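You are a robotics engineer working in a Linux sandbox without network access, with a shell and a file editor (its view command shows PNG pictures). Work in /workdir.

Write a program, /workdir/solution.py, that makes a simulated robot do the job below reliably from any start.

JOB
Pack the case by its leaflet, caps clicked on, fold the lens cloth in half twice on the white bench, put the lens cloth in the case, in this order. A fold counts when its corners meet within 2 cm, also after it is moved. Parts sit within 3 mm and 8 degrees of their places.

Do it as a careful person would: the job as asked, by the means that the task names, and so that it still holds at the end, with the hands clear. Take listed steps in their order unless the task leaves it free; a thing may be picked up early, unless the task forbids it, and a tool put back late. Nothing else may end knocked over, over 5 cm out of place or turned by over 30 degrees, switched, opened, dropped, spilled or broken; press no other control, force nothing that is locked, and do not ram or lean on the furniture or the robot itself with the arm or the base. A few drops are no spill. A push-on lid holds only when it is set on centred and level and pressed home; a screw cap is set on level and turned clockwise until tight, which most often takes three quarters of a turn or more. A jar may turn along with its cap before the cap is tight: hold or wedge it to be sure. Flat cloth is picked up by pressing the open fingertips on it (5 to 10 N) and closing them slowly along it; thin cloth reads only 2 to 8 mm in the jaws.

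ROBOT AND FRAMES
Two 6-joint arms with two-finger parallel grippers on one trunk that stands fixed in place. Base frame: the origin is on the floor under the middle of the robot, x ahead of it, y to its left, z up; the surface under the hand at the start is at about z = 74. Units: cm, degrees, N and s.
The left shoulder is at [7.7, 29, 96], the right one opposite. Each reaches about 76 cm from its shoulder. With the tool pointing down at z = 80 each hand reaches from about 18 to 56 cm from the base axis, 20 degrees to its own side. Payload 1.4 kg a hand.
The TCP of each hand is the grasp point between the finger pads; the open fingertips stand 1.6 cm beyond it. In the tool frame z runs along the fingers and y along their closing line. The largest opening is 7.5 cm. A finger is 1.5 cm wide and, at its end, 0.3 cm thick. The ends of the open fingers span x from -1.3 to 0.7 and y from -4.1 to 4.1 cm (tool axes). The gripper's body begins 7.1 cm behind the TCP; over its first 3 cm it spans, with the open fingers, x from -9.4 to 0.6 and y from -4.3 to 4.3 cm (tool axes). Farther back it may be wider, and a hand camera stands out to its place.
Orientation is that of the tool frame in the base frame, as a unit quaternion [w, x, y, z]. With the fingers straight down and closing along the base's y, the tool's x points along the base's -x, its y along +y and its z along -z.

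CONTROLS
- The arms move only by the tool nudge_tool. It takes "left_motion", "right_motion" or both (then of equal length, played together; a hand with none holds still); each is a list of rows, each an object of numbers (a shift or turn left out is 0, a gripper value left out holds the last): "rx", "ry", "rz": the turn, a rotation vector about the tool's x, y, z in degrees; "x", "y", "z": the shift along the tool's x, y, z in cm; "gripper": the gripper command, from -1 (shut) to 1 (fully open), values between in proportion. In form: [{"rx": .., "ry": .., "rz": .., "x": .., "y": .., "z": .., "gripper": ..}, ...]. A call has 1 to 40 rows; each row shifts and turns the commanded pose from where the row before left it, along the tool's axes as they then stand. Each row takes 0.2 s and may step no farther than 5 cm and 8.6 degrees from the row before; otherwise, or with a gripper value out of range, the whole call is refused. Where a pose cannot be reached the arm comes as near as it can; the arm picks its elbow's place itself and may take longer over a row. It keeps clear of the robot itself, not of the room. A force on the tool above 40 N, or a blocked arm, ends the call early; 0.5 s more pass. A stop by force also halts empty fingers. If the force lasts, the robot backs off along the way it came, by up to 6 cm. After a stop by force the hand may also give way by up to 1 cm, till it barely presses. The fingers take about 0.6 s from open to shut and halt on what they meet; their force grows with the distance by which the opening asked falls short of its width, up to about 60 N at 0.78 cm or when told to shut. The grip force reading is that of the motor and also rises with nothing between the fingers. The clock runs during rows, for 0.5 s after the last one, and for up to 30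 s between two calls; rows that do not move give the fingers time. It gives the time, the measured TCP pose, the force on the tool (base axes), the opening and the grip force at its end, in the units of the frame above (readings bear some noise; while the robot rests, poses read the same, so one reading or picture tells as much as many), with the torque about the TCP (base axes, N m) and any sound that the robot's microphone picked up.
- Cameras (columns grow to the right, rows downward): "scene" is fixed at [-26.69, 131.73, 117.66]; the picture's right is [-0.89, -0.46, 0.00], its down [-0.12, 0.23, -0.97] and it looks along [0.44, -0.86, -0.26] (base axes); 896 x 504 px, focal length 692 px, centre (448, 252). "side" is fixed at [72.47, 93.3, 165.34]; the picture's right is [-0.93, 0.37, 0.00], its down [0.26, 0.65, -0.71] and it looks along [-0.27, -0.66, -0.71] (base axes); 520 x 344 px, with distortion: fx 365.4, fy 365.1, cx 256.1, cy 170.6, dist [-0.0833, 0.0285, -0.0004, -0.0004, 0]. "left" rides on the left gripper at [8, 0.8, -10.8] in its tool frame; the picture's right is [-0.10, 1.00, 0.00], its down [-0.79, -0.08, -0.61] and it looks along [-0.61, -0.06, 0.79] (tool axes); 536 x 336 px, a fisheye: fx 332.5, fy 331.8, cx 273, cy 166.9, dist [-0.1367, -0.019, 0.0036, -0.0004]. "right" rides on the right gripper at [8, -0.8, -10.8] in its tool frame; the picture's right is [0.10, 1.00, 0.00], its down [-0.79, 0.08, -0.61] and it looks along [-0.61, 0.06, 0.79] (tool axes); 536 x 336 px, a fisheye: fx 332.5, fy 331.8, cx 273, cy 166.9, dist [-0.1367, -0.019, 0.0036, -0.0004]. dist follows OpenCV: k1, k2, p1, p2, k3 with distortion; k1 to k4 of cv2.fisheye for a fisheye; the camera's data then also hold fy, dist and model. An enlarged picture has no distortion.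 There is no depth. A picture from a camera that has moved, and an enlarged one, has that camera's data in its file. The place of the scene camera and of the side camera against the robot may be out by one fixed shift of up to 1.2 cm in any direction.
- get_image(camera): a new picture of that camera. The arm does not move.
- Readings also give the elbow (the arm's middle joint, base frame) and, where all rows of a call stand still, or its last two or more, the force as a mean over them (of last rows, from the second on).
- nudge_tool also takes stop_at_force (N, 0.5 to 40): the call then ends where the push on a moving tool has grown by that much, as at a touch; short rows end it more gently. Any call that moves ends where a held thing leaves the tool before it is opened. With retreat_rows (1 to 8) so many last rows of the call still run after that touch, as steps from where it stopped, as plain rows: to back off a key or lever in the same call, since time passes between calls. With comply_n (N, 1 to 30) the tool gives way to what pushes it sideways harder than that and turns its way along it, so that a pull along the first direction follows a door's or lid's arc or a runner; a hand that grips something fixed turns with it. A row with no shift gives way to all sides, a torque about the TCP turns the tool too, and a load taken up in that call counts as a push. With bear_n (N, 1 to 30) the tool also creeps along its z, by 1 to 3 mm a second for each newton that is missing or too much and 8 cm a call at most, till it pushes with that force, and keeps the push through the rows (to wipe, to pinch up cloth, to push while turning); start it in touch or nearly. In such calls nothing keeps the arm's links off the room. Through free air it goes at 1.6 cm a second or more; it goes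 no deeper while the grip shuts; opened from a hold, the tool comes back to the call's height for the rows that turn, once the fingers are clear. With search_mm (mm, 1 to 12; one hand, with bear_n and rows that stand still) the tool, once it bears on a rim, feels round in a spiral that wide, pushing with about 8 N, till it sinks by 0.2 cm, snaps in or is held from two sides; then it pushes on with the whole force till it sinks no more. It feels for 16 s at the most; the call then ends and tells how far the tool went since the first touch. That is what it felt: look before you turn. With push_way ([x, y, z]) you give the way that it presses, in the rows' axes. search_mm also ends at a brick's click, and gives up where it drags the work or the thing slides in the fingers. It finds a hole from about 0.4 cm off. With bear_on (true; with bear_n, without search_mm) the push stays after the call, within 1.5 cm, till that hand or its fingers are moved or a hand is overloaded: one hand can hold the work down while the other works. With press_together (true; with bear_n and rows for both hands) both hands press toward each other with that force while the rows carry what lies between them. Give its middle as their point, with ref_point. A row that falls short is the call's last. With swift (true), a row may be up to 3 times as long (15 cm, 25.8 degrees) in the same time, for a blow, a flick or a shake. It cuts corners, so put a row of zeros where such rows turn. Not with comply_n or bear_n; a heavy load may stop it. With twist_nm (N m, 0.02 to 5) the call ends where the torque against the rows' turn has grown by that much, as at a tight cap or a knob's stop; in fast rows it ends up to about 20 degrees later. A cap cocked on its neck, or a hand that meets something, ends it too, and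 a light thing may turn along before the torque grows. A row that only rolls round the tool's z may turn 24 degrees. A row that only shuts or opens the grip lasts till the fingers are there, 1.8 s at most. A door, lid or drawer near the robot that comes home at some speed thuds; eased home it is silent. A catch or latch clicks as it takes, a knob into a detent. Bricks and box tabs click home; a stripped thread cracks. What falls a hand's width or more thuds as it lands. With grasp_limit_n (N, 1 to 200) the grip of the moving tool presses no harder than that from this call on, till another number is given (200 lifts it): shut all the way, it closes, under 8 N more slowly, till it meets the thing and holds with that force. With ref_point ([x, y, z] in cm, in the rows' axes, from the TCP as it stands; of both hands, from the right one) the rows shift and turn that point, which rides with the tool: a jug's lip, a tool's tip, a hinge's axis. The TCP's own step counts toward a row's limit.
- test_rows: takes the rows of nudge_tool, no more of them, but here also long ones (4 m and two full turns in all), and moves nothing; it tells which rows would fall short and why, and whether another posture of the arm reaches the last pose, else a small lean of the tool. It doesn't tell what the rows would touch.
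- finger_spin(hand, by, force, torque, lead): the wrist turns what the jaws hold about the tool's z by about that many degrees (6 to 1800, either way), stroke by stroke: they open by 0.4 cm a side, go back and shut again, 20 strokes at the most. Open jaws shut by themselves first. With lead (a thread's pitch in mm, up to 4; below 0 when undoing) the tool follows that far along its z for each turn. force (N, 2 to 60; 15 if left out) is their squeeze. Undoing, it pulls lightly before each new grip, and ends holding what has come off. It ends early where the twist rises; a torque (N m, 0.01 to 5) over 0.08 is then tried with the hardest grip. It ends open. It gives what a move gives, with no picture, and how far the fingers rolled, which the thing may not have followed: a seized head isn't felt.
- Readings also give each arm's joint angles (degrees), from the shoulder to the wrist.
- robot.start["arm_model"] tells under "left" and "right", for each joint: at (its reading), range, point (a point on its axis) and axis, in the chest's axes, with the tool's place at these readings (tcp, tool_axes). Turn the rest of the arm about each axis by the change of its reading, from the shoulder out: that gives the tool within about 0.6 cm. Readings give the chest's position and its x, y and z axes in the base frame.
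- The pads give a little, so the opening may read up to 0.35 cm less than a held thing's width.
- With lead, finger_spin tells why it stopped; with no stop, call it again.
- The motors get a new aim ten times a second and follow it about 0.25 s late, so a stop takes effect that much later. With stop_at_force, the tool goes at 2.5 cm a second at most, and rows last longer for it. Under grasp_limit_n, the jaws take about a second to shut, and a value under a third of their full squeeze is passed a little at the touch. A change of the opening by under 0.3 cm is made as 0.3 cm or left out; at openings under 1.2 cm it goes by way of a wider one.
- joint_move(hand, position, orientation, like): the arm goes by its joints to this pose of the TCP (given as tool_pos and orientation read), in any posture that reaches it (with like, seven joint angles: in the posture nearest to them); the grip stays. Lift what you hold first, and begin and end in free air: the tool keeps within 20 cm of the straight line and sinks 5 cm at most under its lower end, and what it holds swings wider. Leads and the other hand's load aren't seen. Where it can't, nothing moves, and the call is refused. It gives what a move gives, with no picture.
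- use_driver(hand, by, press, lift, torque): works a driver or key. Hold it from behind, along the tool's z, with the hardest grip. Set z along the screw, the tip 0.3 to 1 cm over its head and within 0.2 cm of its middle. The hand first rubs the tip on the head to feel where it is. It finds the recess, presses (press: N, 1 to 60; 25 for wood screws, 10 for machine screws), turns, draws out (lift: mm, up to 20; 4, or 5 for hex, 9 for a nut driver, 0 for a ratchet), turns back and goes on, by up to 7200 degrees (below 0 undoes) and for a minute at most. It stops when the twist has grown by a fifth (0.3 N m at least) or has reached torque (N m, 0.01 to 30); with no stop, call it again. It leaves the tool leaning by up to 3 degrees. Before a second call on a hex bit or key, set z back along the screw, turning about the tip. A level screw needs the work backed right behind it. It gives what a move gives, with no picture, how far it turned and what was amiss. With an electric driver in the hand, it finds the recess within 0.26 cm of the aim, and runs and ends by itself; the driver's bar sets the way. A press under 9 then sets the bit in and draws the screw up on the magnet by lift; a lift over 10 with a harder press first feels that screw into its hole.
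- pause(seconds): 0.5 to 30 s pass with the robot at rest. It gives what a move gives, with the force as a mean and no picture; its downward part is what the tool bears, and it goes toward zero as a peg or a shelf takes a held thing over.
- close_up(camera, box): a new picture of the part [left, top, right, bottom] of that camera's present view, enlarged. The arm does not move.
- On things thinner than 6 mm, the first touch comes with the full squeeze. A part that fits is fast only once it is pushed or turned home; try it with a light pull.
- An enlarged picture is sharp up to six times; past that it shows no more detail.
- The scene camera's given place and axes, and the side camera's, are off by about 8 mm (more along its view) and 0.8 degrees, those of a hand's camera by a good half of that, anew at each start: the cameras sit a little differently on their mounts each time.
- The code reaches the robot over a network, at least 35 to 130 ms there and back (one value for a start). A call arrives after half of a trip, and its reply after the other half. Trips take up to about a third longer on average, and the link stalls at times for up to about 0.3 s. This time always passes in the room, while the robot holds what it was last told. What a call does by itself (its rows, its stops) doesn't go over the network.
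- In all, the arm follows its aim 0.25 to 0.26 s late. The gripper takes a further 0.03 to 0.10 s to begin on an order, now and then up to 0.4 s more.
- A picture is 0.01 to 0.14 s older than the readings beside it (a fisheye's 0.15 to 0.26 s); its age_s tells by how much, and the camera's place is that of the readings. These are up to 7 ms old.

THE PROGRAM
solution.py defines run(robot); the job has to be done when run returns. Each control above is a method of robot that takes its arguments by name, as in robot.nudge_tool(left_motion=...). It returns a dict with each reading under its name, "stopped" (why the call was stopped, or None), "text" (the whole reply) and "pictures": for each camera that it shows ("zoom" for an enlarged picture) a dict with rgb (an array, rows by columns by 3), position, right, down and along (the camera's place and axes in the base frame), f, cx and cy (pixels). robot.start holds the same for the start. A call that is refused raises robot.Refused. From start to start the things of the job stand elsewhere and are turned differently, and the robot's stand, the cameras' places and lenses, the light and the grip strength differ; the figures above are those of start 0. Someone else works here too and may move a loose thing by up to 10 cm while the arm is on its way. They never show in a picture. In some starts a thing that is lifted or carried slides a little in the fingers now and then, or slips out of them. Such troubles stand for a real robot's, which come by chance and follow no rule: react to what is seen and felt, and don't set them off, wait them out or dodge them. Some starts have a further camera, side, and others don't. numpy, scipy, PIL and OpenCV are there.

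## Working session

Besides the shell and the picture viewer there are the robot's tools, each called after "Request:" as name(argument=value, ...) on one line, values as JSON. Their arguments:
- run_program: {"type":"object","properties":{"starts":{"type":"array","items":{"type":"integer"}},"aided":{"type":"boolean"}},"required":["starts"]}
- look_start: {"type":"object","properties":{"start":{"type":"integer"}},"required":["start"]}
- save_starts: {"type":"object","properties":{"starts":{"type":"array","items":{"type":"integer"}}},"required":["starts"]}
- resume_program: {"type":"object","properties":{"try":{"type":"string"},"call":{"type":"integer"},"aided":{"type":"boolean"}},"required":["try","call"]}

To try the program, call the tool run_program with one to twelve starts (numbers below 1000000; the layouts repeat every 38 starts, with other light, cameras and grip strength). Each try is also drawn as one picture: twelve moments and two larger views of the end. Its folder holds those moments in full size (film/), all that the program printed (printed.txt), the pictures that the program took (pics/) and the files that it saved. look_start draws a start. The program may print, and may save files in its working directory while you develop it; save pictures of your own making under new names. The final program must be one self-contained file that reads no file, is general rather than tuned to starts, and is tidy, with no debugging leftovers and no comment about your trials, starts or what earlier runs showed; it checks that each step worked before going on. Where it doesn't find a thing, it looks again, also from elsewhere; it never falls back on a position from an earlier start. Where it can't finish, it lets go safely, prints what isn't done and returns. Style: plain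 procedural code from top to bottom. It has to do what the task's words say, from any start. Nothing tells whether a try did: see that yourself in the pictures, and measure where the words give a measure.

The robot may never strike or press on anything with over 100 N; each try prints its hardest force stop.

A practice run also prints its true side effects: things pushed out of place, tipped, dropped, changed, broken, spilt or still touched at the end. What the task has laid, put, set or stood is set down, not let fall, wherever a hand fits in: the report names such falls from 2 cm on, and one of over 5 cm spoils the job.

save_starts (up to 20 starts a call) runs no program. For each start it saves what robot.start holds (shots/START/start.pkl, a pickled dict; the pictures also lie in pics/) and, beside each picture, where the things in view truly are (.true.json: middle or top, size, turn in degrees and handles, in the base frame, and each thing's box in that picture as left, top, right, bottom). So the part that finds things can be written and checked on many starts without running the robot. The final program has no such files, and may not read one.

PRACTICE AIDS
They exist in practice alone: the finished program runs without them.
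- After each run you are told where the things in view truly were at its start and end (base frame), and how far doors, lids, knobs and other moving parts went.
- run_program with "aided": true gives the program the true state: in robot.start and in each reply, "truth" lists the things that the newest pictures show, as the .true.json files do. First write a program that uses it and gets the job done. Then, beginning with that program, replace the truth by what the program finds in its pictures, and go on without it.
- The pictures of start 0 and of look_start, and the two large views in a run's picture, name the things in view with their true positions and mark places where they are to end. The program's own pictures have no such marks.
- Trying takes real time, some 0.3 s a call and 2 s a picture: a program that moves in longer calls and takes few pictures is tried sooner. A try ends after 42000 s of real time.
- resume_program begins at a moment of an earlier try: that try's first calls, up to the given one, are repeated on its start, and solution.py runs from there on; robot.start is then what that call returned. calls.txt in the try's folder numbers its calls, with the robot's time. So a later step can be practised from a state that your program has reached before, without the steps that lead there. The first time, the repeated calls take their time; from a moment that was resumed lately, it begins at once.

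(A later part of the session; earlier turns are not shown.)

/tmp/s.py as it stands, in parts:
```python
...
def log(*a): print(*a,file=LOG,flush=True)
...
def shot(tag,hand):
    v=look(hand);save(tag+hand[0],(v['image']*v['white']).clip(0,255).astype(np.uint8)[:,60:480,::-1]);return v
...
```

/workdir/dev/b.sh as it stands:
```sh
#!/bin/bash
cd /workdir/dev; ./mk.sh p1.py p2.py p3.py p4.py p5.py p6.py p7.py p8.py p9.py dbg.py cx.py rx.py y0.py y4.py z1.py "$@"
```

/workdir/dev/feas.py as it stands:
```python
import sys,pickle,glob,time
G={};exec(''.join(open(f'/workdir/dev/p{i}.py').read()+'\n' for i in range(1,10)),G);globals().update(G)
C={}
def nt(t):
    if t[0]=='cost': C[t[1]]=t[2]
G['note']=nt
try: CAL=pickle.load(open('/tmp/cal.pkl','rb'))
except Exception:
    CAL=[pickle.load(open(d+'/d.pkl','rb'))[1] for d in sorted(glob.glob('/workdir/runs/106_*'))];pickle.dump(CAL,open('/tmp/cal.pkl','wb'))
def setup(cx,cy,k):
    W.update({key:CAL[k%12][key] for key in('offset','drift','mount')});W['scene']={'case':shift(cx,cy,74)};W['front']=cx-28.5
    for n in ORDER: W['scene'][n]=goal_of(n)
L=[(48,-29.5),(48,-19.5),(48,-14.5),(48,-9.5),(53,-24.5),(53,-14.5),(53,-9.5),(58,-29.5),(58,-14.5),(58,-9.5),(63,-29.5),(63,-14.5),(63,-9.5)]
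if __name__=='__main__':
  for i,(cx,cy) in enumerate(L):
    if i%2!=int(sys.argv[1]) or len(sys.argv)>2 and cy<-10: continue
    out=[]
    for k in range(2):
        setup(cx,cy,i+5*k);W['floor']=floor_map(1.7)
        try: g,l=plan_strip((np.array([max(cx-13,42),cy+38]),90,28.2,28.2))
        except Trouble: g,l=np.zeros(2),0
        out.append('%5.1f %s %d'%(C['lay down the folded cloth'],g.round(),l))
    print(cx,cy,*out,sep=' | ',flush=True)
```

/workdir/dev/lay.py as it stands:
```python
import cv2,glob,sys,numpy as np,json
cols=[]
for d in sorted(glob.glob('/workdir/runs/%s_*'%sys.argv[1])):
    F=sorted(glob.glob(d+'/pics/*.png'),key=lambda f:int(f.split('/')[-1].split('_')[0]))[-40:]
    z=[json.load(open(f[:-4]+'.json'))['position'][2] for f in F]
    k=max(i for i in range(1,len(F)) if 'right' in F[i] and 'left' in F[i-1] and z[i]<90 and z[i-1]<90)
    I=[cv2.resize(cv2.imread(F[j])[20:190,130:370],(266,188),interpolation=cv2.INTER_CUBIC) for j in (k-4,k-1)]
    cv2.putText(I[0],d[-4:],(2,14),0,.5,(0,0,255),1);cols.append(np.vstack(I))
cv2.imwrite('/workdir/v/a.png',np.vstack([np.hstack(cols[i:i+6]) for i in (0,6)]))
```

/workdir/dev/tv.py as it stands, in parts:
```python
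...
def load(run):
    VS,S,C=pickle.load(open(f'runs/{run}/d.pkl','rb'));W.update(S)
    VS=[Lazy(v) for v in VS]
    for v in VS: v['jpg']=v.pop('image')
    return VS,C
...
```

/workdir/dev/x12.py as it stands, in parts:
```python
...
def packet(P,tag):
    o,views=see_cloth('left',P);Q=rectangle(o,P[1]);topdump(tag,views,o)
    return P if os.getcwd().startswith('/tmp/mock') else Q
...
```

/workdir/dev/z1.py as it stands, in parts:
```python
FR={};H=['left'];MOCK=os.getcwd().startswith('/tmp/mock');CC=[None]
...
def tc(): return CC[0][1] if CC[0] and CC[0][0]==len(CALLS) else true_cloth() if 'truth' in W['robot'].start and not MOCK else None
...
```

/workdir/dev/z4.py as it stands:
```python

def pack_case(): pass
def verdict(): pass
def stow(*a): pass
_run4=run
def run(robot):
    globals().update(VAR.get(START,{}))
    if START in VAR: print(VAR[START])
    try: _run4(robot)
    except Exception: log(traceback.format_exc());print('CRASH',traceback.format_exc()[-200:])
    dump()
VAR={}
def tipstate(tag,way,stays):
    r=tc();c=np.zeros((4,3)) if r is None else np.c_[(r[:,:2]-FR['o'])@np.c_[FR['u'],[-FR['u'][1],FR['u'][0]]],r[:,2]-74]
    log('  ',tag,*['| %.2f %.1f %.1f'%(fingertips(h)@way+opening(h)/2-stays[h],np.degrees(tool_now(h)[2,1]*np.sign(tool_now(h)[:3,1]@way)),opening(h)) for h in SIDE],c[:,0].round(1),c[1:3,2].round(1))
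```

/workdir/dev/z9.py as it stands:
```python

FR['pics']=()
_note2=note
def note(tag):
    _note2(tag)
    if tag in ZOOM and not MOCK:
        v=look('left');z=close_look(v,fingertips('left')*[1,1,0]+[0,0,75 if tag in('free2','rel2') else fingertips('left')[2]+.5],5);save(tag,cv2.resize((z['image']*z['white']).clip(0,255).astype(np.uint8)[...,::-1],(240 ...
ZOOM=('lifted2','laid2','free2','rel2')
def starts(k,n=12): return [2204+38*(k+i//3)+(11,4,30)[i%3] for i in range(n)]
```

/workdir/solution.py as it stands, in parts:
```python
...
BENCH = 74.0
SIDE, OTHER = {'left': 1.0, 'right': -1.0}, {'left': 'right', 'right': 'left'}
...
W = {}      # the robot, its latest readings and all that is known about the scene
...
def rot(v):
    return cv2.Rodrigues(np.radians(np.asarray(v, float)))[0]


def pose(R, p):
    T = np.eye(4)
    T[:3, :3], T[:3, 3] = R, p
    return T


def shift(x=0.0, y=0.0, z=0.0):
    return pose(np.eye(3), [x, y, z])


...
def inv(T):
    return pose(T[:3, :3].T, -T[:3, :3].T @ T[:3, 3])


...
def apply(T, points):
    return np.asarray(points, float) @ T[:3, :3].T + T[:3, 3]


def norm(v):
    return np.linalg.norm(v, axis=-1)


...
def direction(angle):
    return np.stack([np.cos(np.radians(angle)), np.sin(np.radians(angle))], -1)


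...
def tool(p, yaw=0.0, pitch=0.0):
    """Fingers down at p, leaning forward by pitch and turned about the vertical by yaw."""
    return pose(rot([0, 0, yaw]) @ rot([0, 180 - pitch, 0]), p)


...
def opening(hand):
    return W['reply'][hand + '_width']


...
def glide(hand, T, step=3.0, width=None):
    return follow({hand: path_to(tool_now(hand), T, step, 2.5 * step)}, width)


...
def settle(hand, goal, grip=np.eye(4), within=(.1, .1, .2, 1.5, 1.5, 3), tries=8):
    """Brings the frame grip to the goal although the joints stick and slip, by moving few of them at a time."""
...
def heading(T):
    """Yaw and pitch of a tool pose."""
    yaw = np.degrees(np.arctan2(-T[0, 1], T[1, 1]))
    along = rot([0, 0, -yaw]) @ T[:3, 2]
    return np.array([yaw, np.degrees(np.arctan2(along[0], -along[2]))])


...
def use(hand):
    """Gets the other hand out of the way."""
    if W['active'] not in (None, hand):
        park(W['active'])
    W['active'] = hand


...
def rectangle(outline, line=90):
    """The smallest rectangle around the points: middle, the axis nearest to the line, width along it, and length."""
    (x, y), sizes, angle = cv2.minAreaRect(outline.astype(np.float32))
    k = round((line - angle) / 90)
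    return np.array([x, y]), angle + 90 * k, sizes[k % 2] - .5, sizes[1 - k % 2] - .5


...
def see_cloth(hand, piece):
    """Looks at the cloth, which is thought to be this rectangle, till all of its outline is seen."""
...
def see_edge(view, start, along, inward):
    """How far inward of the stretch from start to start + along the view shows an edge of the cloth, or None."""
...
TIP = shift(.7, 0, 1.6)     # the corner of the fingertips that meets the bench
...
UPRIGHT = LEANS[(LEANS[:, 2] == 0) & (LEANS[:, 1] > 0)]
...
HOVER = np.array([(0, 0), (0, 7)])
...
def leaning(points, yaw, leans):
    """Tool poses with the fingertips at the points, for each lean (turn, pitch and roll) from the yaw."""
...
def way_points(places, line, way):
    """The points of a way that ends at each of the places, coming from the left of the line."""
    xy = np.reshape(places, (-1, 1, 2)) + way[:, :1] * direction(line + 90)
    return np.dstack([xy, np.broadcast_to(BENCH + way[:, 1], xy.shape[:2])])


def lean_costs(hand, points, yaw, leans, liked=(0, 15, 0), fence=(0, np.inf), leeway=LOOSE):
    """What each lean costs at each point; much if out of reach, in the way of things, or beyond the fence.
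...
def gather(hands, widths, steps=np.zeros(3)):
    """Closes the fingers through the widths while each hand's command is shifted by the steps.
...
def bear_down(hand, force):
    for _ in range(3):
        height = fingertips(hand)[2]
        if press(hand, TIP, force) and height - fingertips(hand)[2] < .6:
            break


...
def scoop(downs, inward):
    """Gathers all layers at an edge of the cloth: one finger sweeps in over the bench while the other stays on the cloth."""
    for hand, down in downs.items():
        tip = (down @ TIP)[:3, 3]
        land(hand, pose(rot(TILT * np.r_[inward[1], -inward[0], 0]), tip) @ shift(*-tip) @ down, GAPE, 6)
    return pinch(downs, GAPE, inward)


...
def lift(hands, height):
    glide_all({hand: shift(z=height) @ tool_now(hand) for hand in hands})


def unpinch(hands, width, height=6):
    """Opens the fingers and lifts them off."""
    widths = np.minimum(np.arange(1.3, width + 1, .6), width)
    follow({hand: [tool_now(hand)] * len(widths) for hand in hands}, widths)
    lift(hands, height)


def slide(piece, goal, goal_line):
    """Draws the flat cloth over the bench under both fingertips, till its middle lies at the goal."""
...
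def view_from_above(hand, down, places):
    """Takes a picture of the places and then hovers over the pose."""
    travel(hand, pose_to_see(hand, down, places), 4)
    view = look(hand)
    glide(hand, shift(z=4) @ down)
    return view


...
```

```bash
cd /workdir/dev; cp ../solution.py final_v1.py; cat > zc.py <<'E'


def lg(tag):
    r=tc()
    if r is None: return
    a=FR['u'];u,v,z=r[:,:2]@a,r[:,:2]@[-a[1],a[0]],r[:,2]
    log('LG',tag,*np.round([(u[1]+u[2]-u[0]-u[3])/2,(v[1]+v[2]-v[0]-v[3])/2,u[1]-u[2],v[1]-v[2],u[0]-u[3],v[0]-v[3],z[1]-z[3],z[2]-z[3],norm(r[:,None]-r[None]).max()],2))
_smooth=smooth_hem
def smooth_hem(laid, axes):
    _smooth(laid, axes);lift(SIDE,5);lg('first')
    skim = rot(-4 * np.r_[axes[1], 0]);hand='left';T=laid[hand]
    back = np.r_[(T @ TIP)[:2, 3] - 2.5 * axes[0], BENCH]
    down = pose(skim @ tool(back, *heading(T))[:3, :3], back) @ inv(TIP)
    start=shift(*-RUN*axes[0],1.6)@down
    glide(hand, shift(z=3) @ start, 1.5, 1.2);glide(hand,start,1.5);settle(hand,start,within=(.15,.15,.3,.7,.7,3))
    glide(hand, shift(z=0) @ down, .4);lg('combed')
    bear_down(hand,4);lg('borne')
    widths = np.arange(1.6, 7.3, .4)
    gather([hand], widths, np.outer((widths - 1.2) / 2 + 1, skim[:, :2] @ axes[0]));lg('second')
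def stow(packet, course):
    global GAPE,STAND,TILT
    GAPE,STAND,TILT=4.7,1.5,6
    FR['follow']=0;FR['u']=direction(packet[1]-90);lg('free')
    case=W['scene']['case'];off=90 if GRIP=='loop' else 180
    goal=apply(case,[0,29,0])[:2];piece=packet
    for k in range(2):
        if k and abs(piece[0]-goal).max()<2 and abs(piece[1]-270+off)<8: break
        slide(piece,goal,270-off)
        piece=rectangle(see_cloth(W['active'],(goal,270-off,*piece[2:])),270-off);log('slid',piece,goal)
    FR['u']=direction(piece[1]-90);lg('slid')
    out=direction(piece[1]+off);half=piece[3 if GRIP=='loop' else 2]/2;edge=piece[0]+half*out;hand='right';use(hand)
    place=edge-(GAPE/2-STAND)*out;yaw=piece[1]+off-270
    cost=lean_costs(hand,way_points(place,0,HOVER),yaw,UPRIGHT)[0].sum(0)+(UPRIGHT[:,0]/4)**2
    down=leaning(np.r_[place,BENCH],yaw,UPRIGHT[cost.argmin()])[0];side=direction(yaw)
    found=see_edge(view_from_above(hand,down,[edge]),edge-2*side,4*side,-out);log('edge',found,heading(down))
    down=shift(*-(found or 0)*out)@down
    empty=scoop({hand:down},-out);lg('gripped');log('w',opening(hand))
    if not MOCK: shot('grip',hand)
    for tag,y,z in (('up',18,3.7),('on',1,3.7),('bay',-10.5,3.7),('out',-36,3.7),('down',-38,1.2)):
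        p=apply(case,[0,y,z]);glide(hand,leaning(p,0,[0,heading(down)[1],0])[0],1.5);lg(tag)
    unpinch([hand],4);lg('end')
    if not MOCK: shot('end',hand)
GRIP,RUN='loop',3
ZOOM=()
E
cat > v.py <<'E'

V=[dict(GRIP=g,RUN=r) for g in ('loop','crease') for r in (2.5,4.5)]
VAR=dict(zip(starts(34),[V[i%4] for i in range(12)]))
E
./b.sh z4.py z9.py zc.py v.py; timeout 550 python3 mock.py 11 | tail; python3 -c "print([2204+38*(34+i//3)+(11,4,30)[i%3] for i in range(12)])"; tail -5 /tmp/mock*/log.txt | cut -c1-200
```

```text
[3507, 3500, 3526, 3545, 3538, 3564, 3583, 3576, 3602, 3621, 3614, 3640]Traceback (most recent call last):
  File "/workdir/dev/mock.py", line 4, in <module>
    from lay import truth
  File "/workdir/dev/lay.py", line 9, in <module>
    cv2.imwrite('/workdir/v/a.png',np.vstack([np.hstack(cols[i:i+6]) for i in (0,6)]))
                                              ~~~~~~~~~^^^^^^^^^^^^^
    return _nx.concatenate(arrs, 1, dtype=dtype, casting=casting)
           ~~~~~~~~~~~~~~~^^^^^^^^^^^^^^^^^^^^^^^^^^^^^^^^^^^^^^^
ValueError: need at least one array to concatenate
tail: option used in invalid context -- 5
```

```bash
cd /workdir/dev; mv lay.py laymont.py; ls -la __pycache__/lay*; grep -n "lay import\|import lay" *.py; cat mock.py; grep -n truth feas.py; ls ../shots | head -50 | tr '\n' ' '; ls ../shots/11/pics; head -c 700 ../shots/11/pics/*scene.true.json
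```

```text
mock.py:4:from lay import truth
t1.py:3:from lay import truth
t10.py:3:from lay import truth
t11.py:3:from lay import truth
t14.py:3:from lay import truth
t23.py:3:from lay import truth
t24.py:3:from lay import truth
t34.py:3:from lay import truth
t35.py:2:from lay import truth
t40.py:4:import lay,os
t42.py:4:from lay import truth
t50.py:2:from lay import truth
t9.py:3:from lay import truth
"""kinematic stand-in for the robot, to catch crashes offline: python3 mock.py layout [file]"""
import sys,os,pickle,time,numpy as np,cv2
os.chdir('/workdir');sys.path.insert(0,'dev')
from lay import truth
M={};exec(open('dev/p1.py').read()+open('dev/p2.py').read(),M);globals().update({k:v for k,v in M.items() if k[0]!='_'})
NAMES={'polish tin':'tin','eye loupe':'loupe','lens brush':'brush','dust blower':'blower','swab tube':'swab tube','lens cleaner':'cleaner','cleaner cap':'cleaner cap','swab cap':'swab cap','polish cap':'tin cap','blue case':'case'}
M['hand_hulls']=lambda w:[ConvexHull([[x,k*(w/2+y),z] for z,xs,ys in ((1.55,(.65,-.8),(0,.3)),(-7.1,(.7,-9.4),(0,2.2))) for x in xs for y in ys]).equations for k in (1,-1)]
class Robot:
    class Refused(Exception): pass
    def __init__(s,lay):
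        s.T=truth(lay);s.scene={NAMES[n]:shift(t['centre'][0],t['centre'][1],74) for n,t in s.T.items() if n in NAMES}
        s.cmd={h:tool([30.6,12.9*SIDE[h],95.9]) for h in SIDE};s.q={h:joints_for(h,s.cmd[h]) for h in SIDE};s.w={h:7.5 for h in SIDE};s.t=0;s.held={};s.n=0
        s.start=s.reply();s.start['truth']=list(s.T.values())
    def reply(s,text=''):
        r={'stopped':None,'text':text,'time_s':s.t}
        for h in SIDE:
            T=forward(h,s.q[h]);r.update({h+'_tool_pos':T[:3,3],h+'_orientation':np.roll(Rotation.from_matrix(T[:3,:3]).as_quat(),1),h+'_width':s.w[h],h+'_joint angles':np.insert(s.q[h],2,0),h+'_wrist_force':np.zeros(3),h+'_gripper_force':0,h+'_moment':np.zeros(3)})
        r['truth']=[{'name':k,'centre':apply(s.scene[n],[0,0,1.2 if n=='case' else SHAPE[n][:,0].max()/2]),'tilt':0} for k,n in NAMES.items()]
        return r
    def floor(s,n,P):
        c=apply(inv(s.scene['case']),P[:3,3])
        if n+' cap' not in SHAPE and n not in POCKET:
            b={'tin cap':'tin','swab cap':'swab tube','cleaner cap':'cleaner'}[n]
            if norm(s.scene[b][:2,3]-P[:2,3])<1: return s.scene[b][2,3]+{'tin':2.4,'swab tube':5.9,'cleaner':6.0}[b]
        if (abs(c[:2])<CASE_HALF).all(): return 74+(CASE_FLOOR if n in POCKET and norm(c[:2]-POCKET[n][:2])<.3 else FOAM_TOP)
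        return 74
    def step(s,h,g=None):
        q=joints_for(h,s.cmd[h])
        if not np.isfinite(q).all(): print('MOCK unreachable',h,s.cmd[h][:3,3]);return
        d=np.array([.15,.9,.3,.45,.45,.4]);q=q-[0,-.15,0,0,0,0];s.q[h]=np.clip(np.clip(s.q[h],q-d,q+d),*LIMITS.T);T=forward(h,s.q[h])
        if h in s.held:
            n,G=s.held[h];P=T@G;f=s.floor(n,P)
            if P[2,3]<f:
                T=shift(0,0,f-P[2,3])@T;s.q[h]=joints_for(h,T)
            s.scene[n]=T@G
        z=apply(T,[.7,0,1.6])[2]
        if z<74.1: T=shift(0,0,74.1-z)@T;s.q[h]=joints_for(h,T)
        if g is not None:
            w=(g+1)*3.75;s.w[h]=max(w,.2*(z<74.5))
            for n in SHAPE:
                p=apply(inv(s.scene[n]),apply(T,[0,0,.8]));R=SHAPE[n][:,1].max()
                if norm(p[:2])<1.2 and -.3<p[2]<SHAPE[n][:,0].max()+.3 and (h not in s.held or s.held[h][0]==n):
                    if w<2*R:
                        s.w[h]=2*R-.1
                        if h not in s.held: G=inv(T)@s.scene[n];G[1,3]=0;s.held[h]=(n,G)
                    elif h in s.held: del s.held[h];P=s.scene[n];s.scene[n]=shift(P[0,3],P[1,3],s.floor(n,P))
    def nudge_tool(s,left_motion=None,right_motion=None,**k):
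        s.n+=1
        for h,rows in (('left',left_motion),('right',right_motion)):
            assert rows is None or 0<len(rows)<=40
            for r in rows or []:
                v=np.array([r.get(a,0) for a in ('x','y','z','rx','ry','rz')]);assert norm(v[:3])<=5 and norm(v[3:])<=8.6,v
                s.cmd[h]=s.cmd[h]@twist(v);s.step(h,r.get('gripper'));s.t+=.2
        s.t+=.6;return s.reply('heard: snap' if any('cap' in n and s.scene[n][2,3]<s.floor(n,s.scene[n])+.02 and s.scene[n][2,3]>76 for n,_ in s.held.values()) else '')
    def pause(s,seconds): s.t+=seconds;return s.reply()
    def joint_move(s,hand,position,orientation,like=None):
        s.cmd[hand]=pose(Rotation.from_quat(np.roll(orientation,-1)).as_matrix(),position);s.step(hand);s.t+=1;return s.reply()
    def cam(s,h):
        z=unit(np.array([-.61,-.06*SIDE[h],.79]));x=unit(np.cross([-.79,-.08*SIDE[h],-.61],z));T=forward(h,s.q[h])
        return {'tool':T,'camera':T@pose(np.array([x,np.cross(z,x),z]).T,[8,.8*SIDE[h],-10.8]),'opening':s.w[h],'other hand':(forward(OTHER[h],s.q[OTHER[h]]),s.w[OTHER[h]]),'f':np.array([332.5,332.5]),'centre':np.array([273,167.]),'dist':np.array([-.1367,-.019,.0036,-.0004]),'image':np.zeros((336,536,3))}
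    def draw(s,v):
        h,w=v['image'].shape[:2];U=np.mgrid[:h,:w][::-1].reshape(2,-1).T.astype(float);i,c=expect(v,U,s.scene)
        d=rays(v,U);o=v['camera'][:3,3];P=o+d*((74-o[2])/d[:,2:]);C=np.array(s.T['lens cloth']['corners'])[:,:2]
        ins=np.array([np.cross(C[j]-C[j-1],P[:,:2]-C[j-1]) for j in range(4)]);c[(i==-1)&((ins>0).all(0)|(ins<0).all(0))]=COLOUR['cloth']
        c[(i==-1)&(P[:,0]<s.scene['case'][0,3]-31)]=(.3,.6,.8);c[i==-2]=.22
        T=v['camera'];p={'rgb':cv2.GaussianBlur((c.reshape(h,w,3)*170+np.random.randn(h,w,3)*3).clip(0,255),(0,0),.7).astype(np.uint8),'position':T[:3,3],'right':T[:3,0],'down':T[:3,1],'along':T[:3,2],'f':v['f'][0],'cx':v['centre'][0],'cy':v['centre'][1]}
        if v['dist'] is not None: p.update(model='fisheye',dist=v['dist'],fy=v['f'][1])
        return p
    def get_image(s,camera): return {'pictures':{camera:s.draw(s.cam(camera))} if camera in SIDE else {camera:s.draw(s.cam('left'))},'truth':[s.T['lens cloth']]}
    def close_up(s,camera,box):
        if camera not in SIDE: return {'pictures':{'zoom':s.draw(s.cam('left'))}}
        v=s.cam(camera);assert 0<=box[0]<box[2]<=536 and 0<=box[1]<box[3]<=336,box
        z=rays(v,np.array([(box[0]+box[2])/2,(box[1]+box[3])/2]));x=unit(np.cross(v['camera'][:3,1],z));v['camera'][:3,:3]=np.array([x,np.cross(z,x),z]).T
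        v.update(dist=None,f=np.full(2,332.*300/(box[2]-box[0])),centre=np.full(2,150.),image=np.zeros((300,300,3)));return {'pictures':{'zoom':s.draw(v)}}
if __name__=='__main__':
    import warnings;warnings.simplefilter('ignore',DeprecationWarning)
    src=open('solution.py').read();os.makedirs('/tmp/mock',exist_ok=True)
    for lay in sys.argv[1:]:
        os.chdir('/workdir');R=Robot(int(lay));D='/tmp/mock'+(lay if os.environ.get('SEP') else '');os.makedirs(D,exist_ok=True);os.chdir(D);G={};exec(compile(src,'/workdir/solution.py','exec'),G);t0=time.time();G['run'](R)
        print('MOCK',lay,'done',R.n,'calls',round(R.t),'s sim',round(time.time()-t0),'s real')
0 1 10 11 12 13 14 15 16 17 18 19 2 20 21 22 23 24 25 26 27 28 29 3 30 31 32 33 34 35 36 37 4 5 6 7 8 9 000_left.json
000_left.png
000_left.true.json
000_right.json
000_right.png
000_right.true.json
000_scene.json
000_scene.png
000_scene.true.json
000_side.json
000_side.png
000_side.true.json
{"time_s": 0.0, "things": [{"name": "polish tin", "centre": [38.0, -22.0, 75.6], "size": [4.6, 4.6, 3.2], "yaw": -149.0, "tilt": 0, "foot_top_z": [74.0, 77.2], "box": [375, 296, 393, 314]}, {"name": "eye loupe", "centre": [39.4, -46.9, 75.8], "size": [4.2, 4.2, 3.6], "yaw": -65.0, "tilt": 0, "foot_top_z": [74.0, 77.6], "box": [441, 325, 458, 346]}, {"name": "lens brush", "centre": [28.4, -19.5, 77.8], "size": [2.3, 2.3, 7.6], "yaw": 173.0, "tilt": 0, "foot_top_z": [74.0, 81.6], "box": [342, 289, 352, 316]}, {"name": "dust blower", "centre": [30.0, -39.6, 78.6], "size": [4.5, 4.5, 9.2], "yaw": -156.0, "tilt": 0, "foot_top_z": [74.0, 83.2], "box": [390, 307, 409, 347]}, {"name": "swab tube", "ls: cannot access '__pycache__/lay*': No such file or directory
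```

```bash
cd /workdir/dev; cat > lay.py <<'E'
import glob,json
def truth(s):
    return {t['name']:t for f in sorted(glob.glob(f'/workdir/shots/{s}/pics/*.true.json')) for t in json.load(open(f))['things']}
E
python3 -c "
from lay import truth
print(truth(11)['lens cloth'])"; timeout 550 python3 mock.py 11 | tail; tail -n 6 /tmp/mock/log.txt | cut -c1-200
```

```text
{'name': 'lens cloth', 'centre': [51.2, 20.3, 74.0], 'corners': [[67.3, 31.7, 74.1], [39.4, 37.3, 74.1], [34.4, 9.7, 74.1], [62.2, 4.1, 74.1]], 'top_z': 74.2, 'own_corners': [[39.4, 37.3, 74.1], [34.4, 9.7, 74.1], [62.2, 4.1, 74.1], [67.3, 31.7, 74.1]], 'lies_open': 1.0, 'box': [138, 99, 230, 150]}
MOCK 11 done 114 calls 286 s sim 60 s real
STAGE PACKET call 117 229.1999999999964 56 (array([38.47, 15.33]), 100.00000190734863, 14.09999942779541, 14.09999942779541)
cost slide the cloth into reach -15.6
slid (array([52.46,  5.32]), 180.0, 14.099996566772461, 14.099997520446777) [52.46  5.32]
cost look at the cloth 0.5
edge None [-0. 25.]
w 0.2
```

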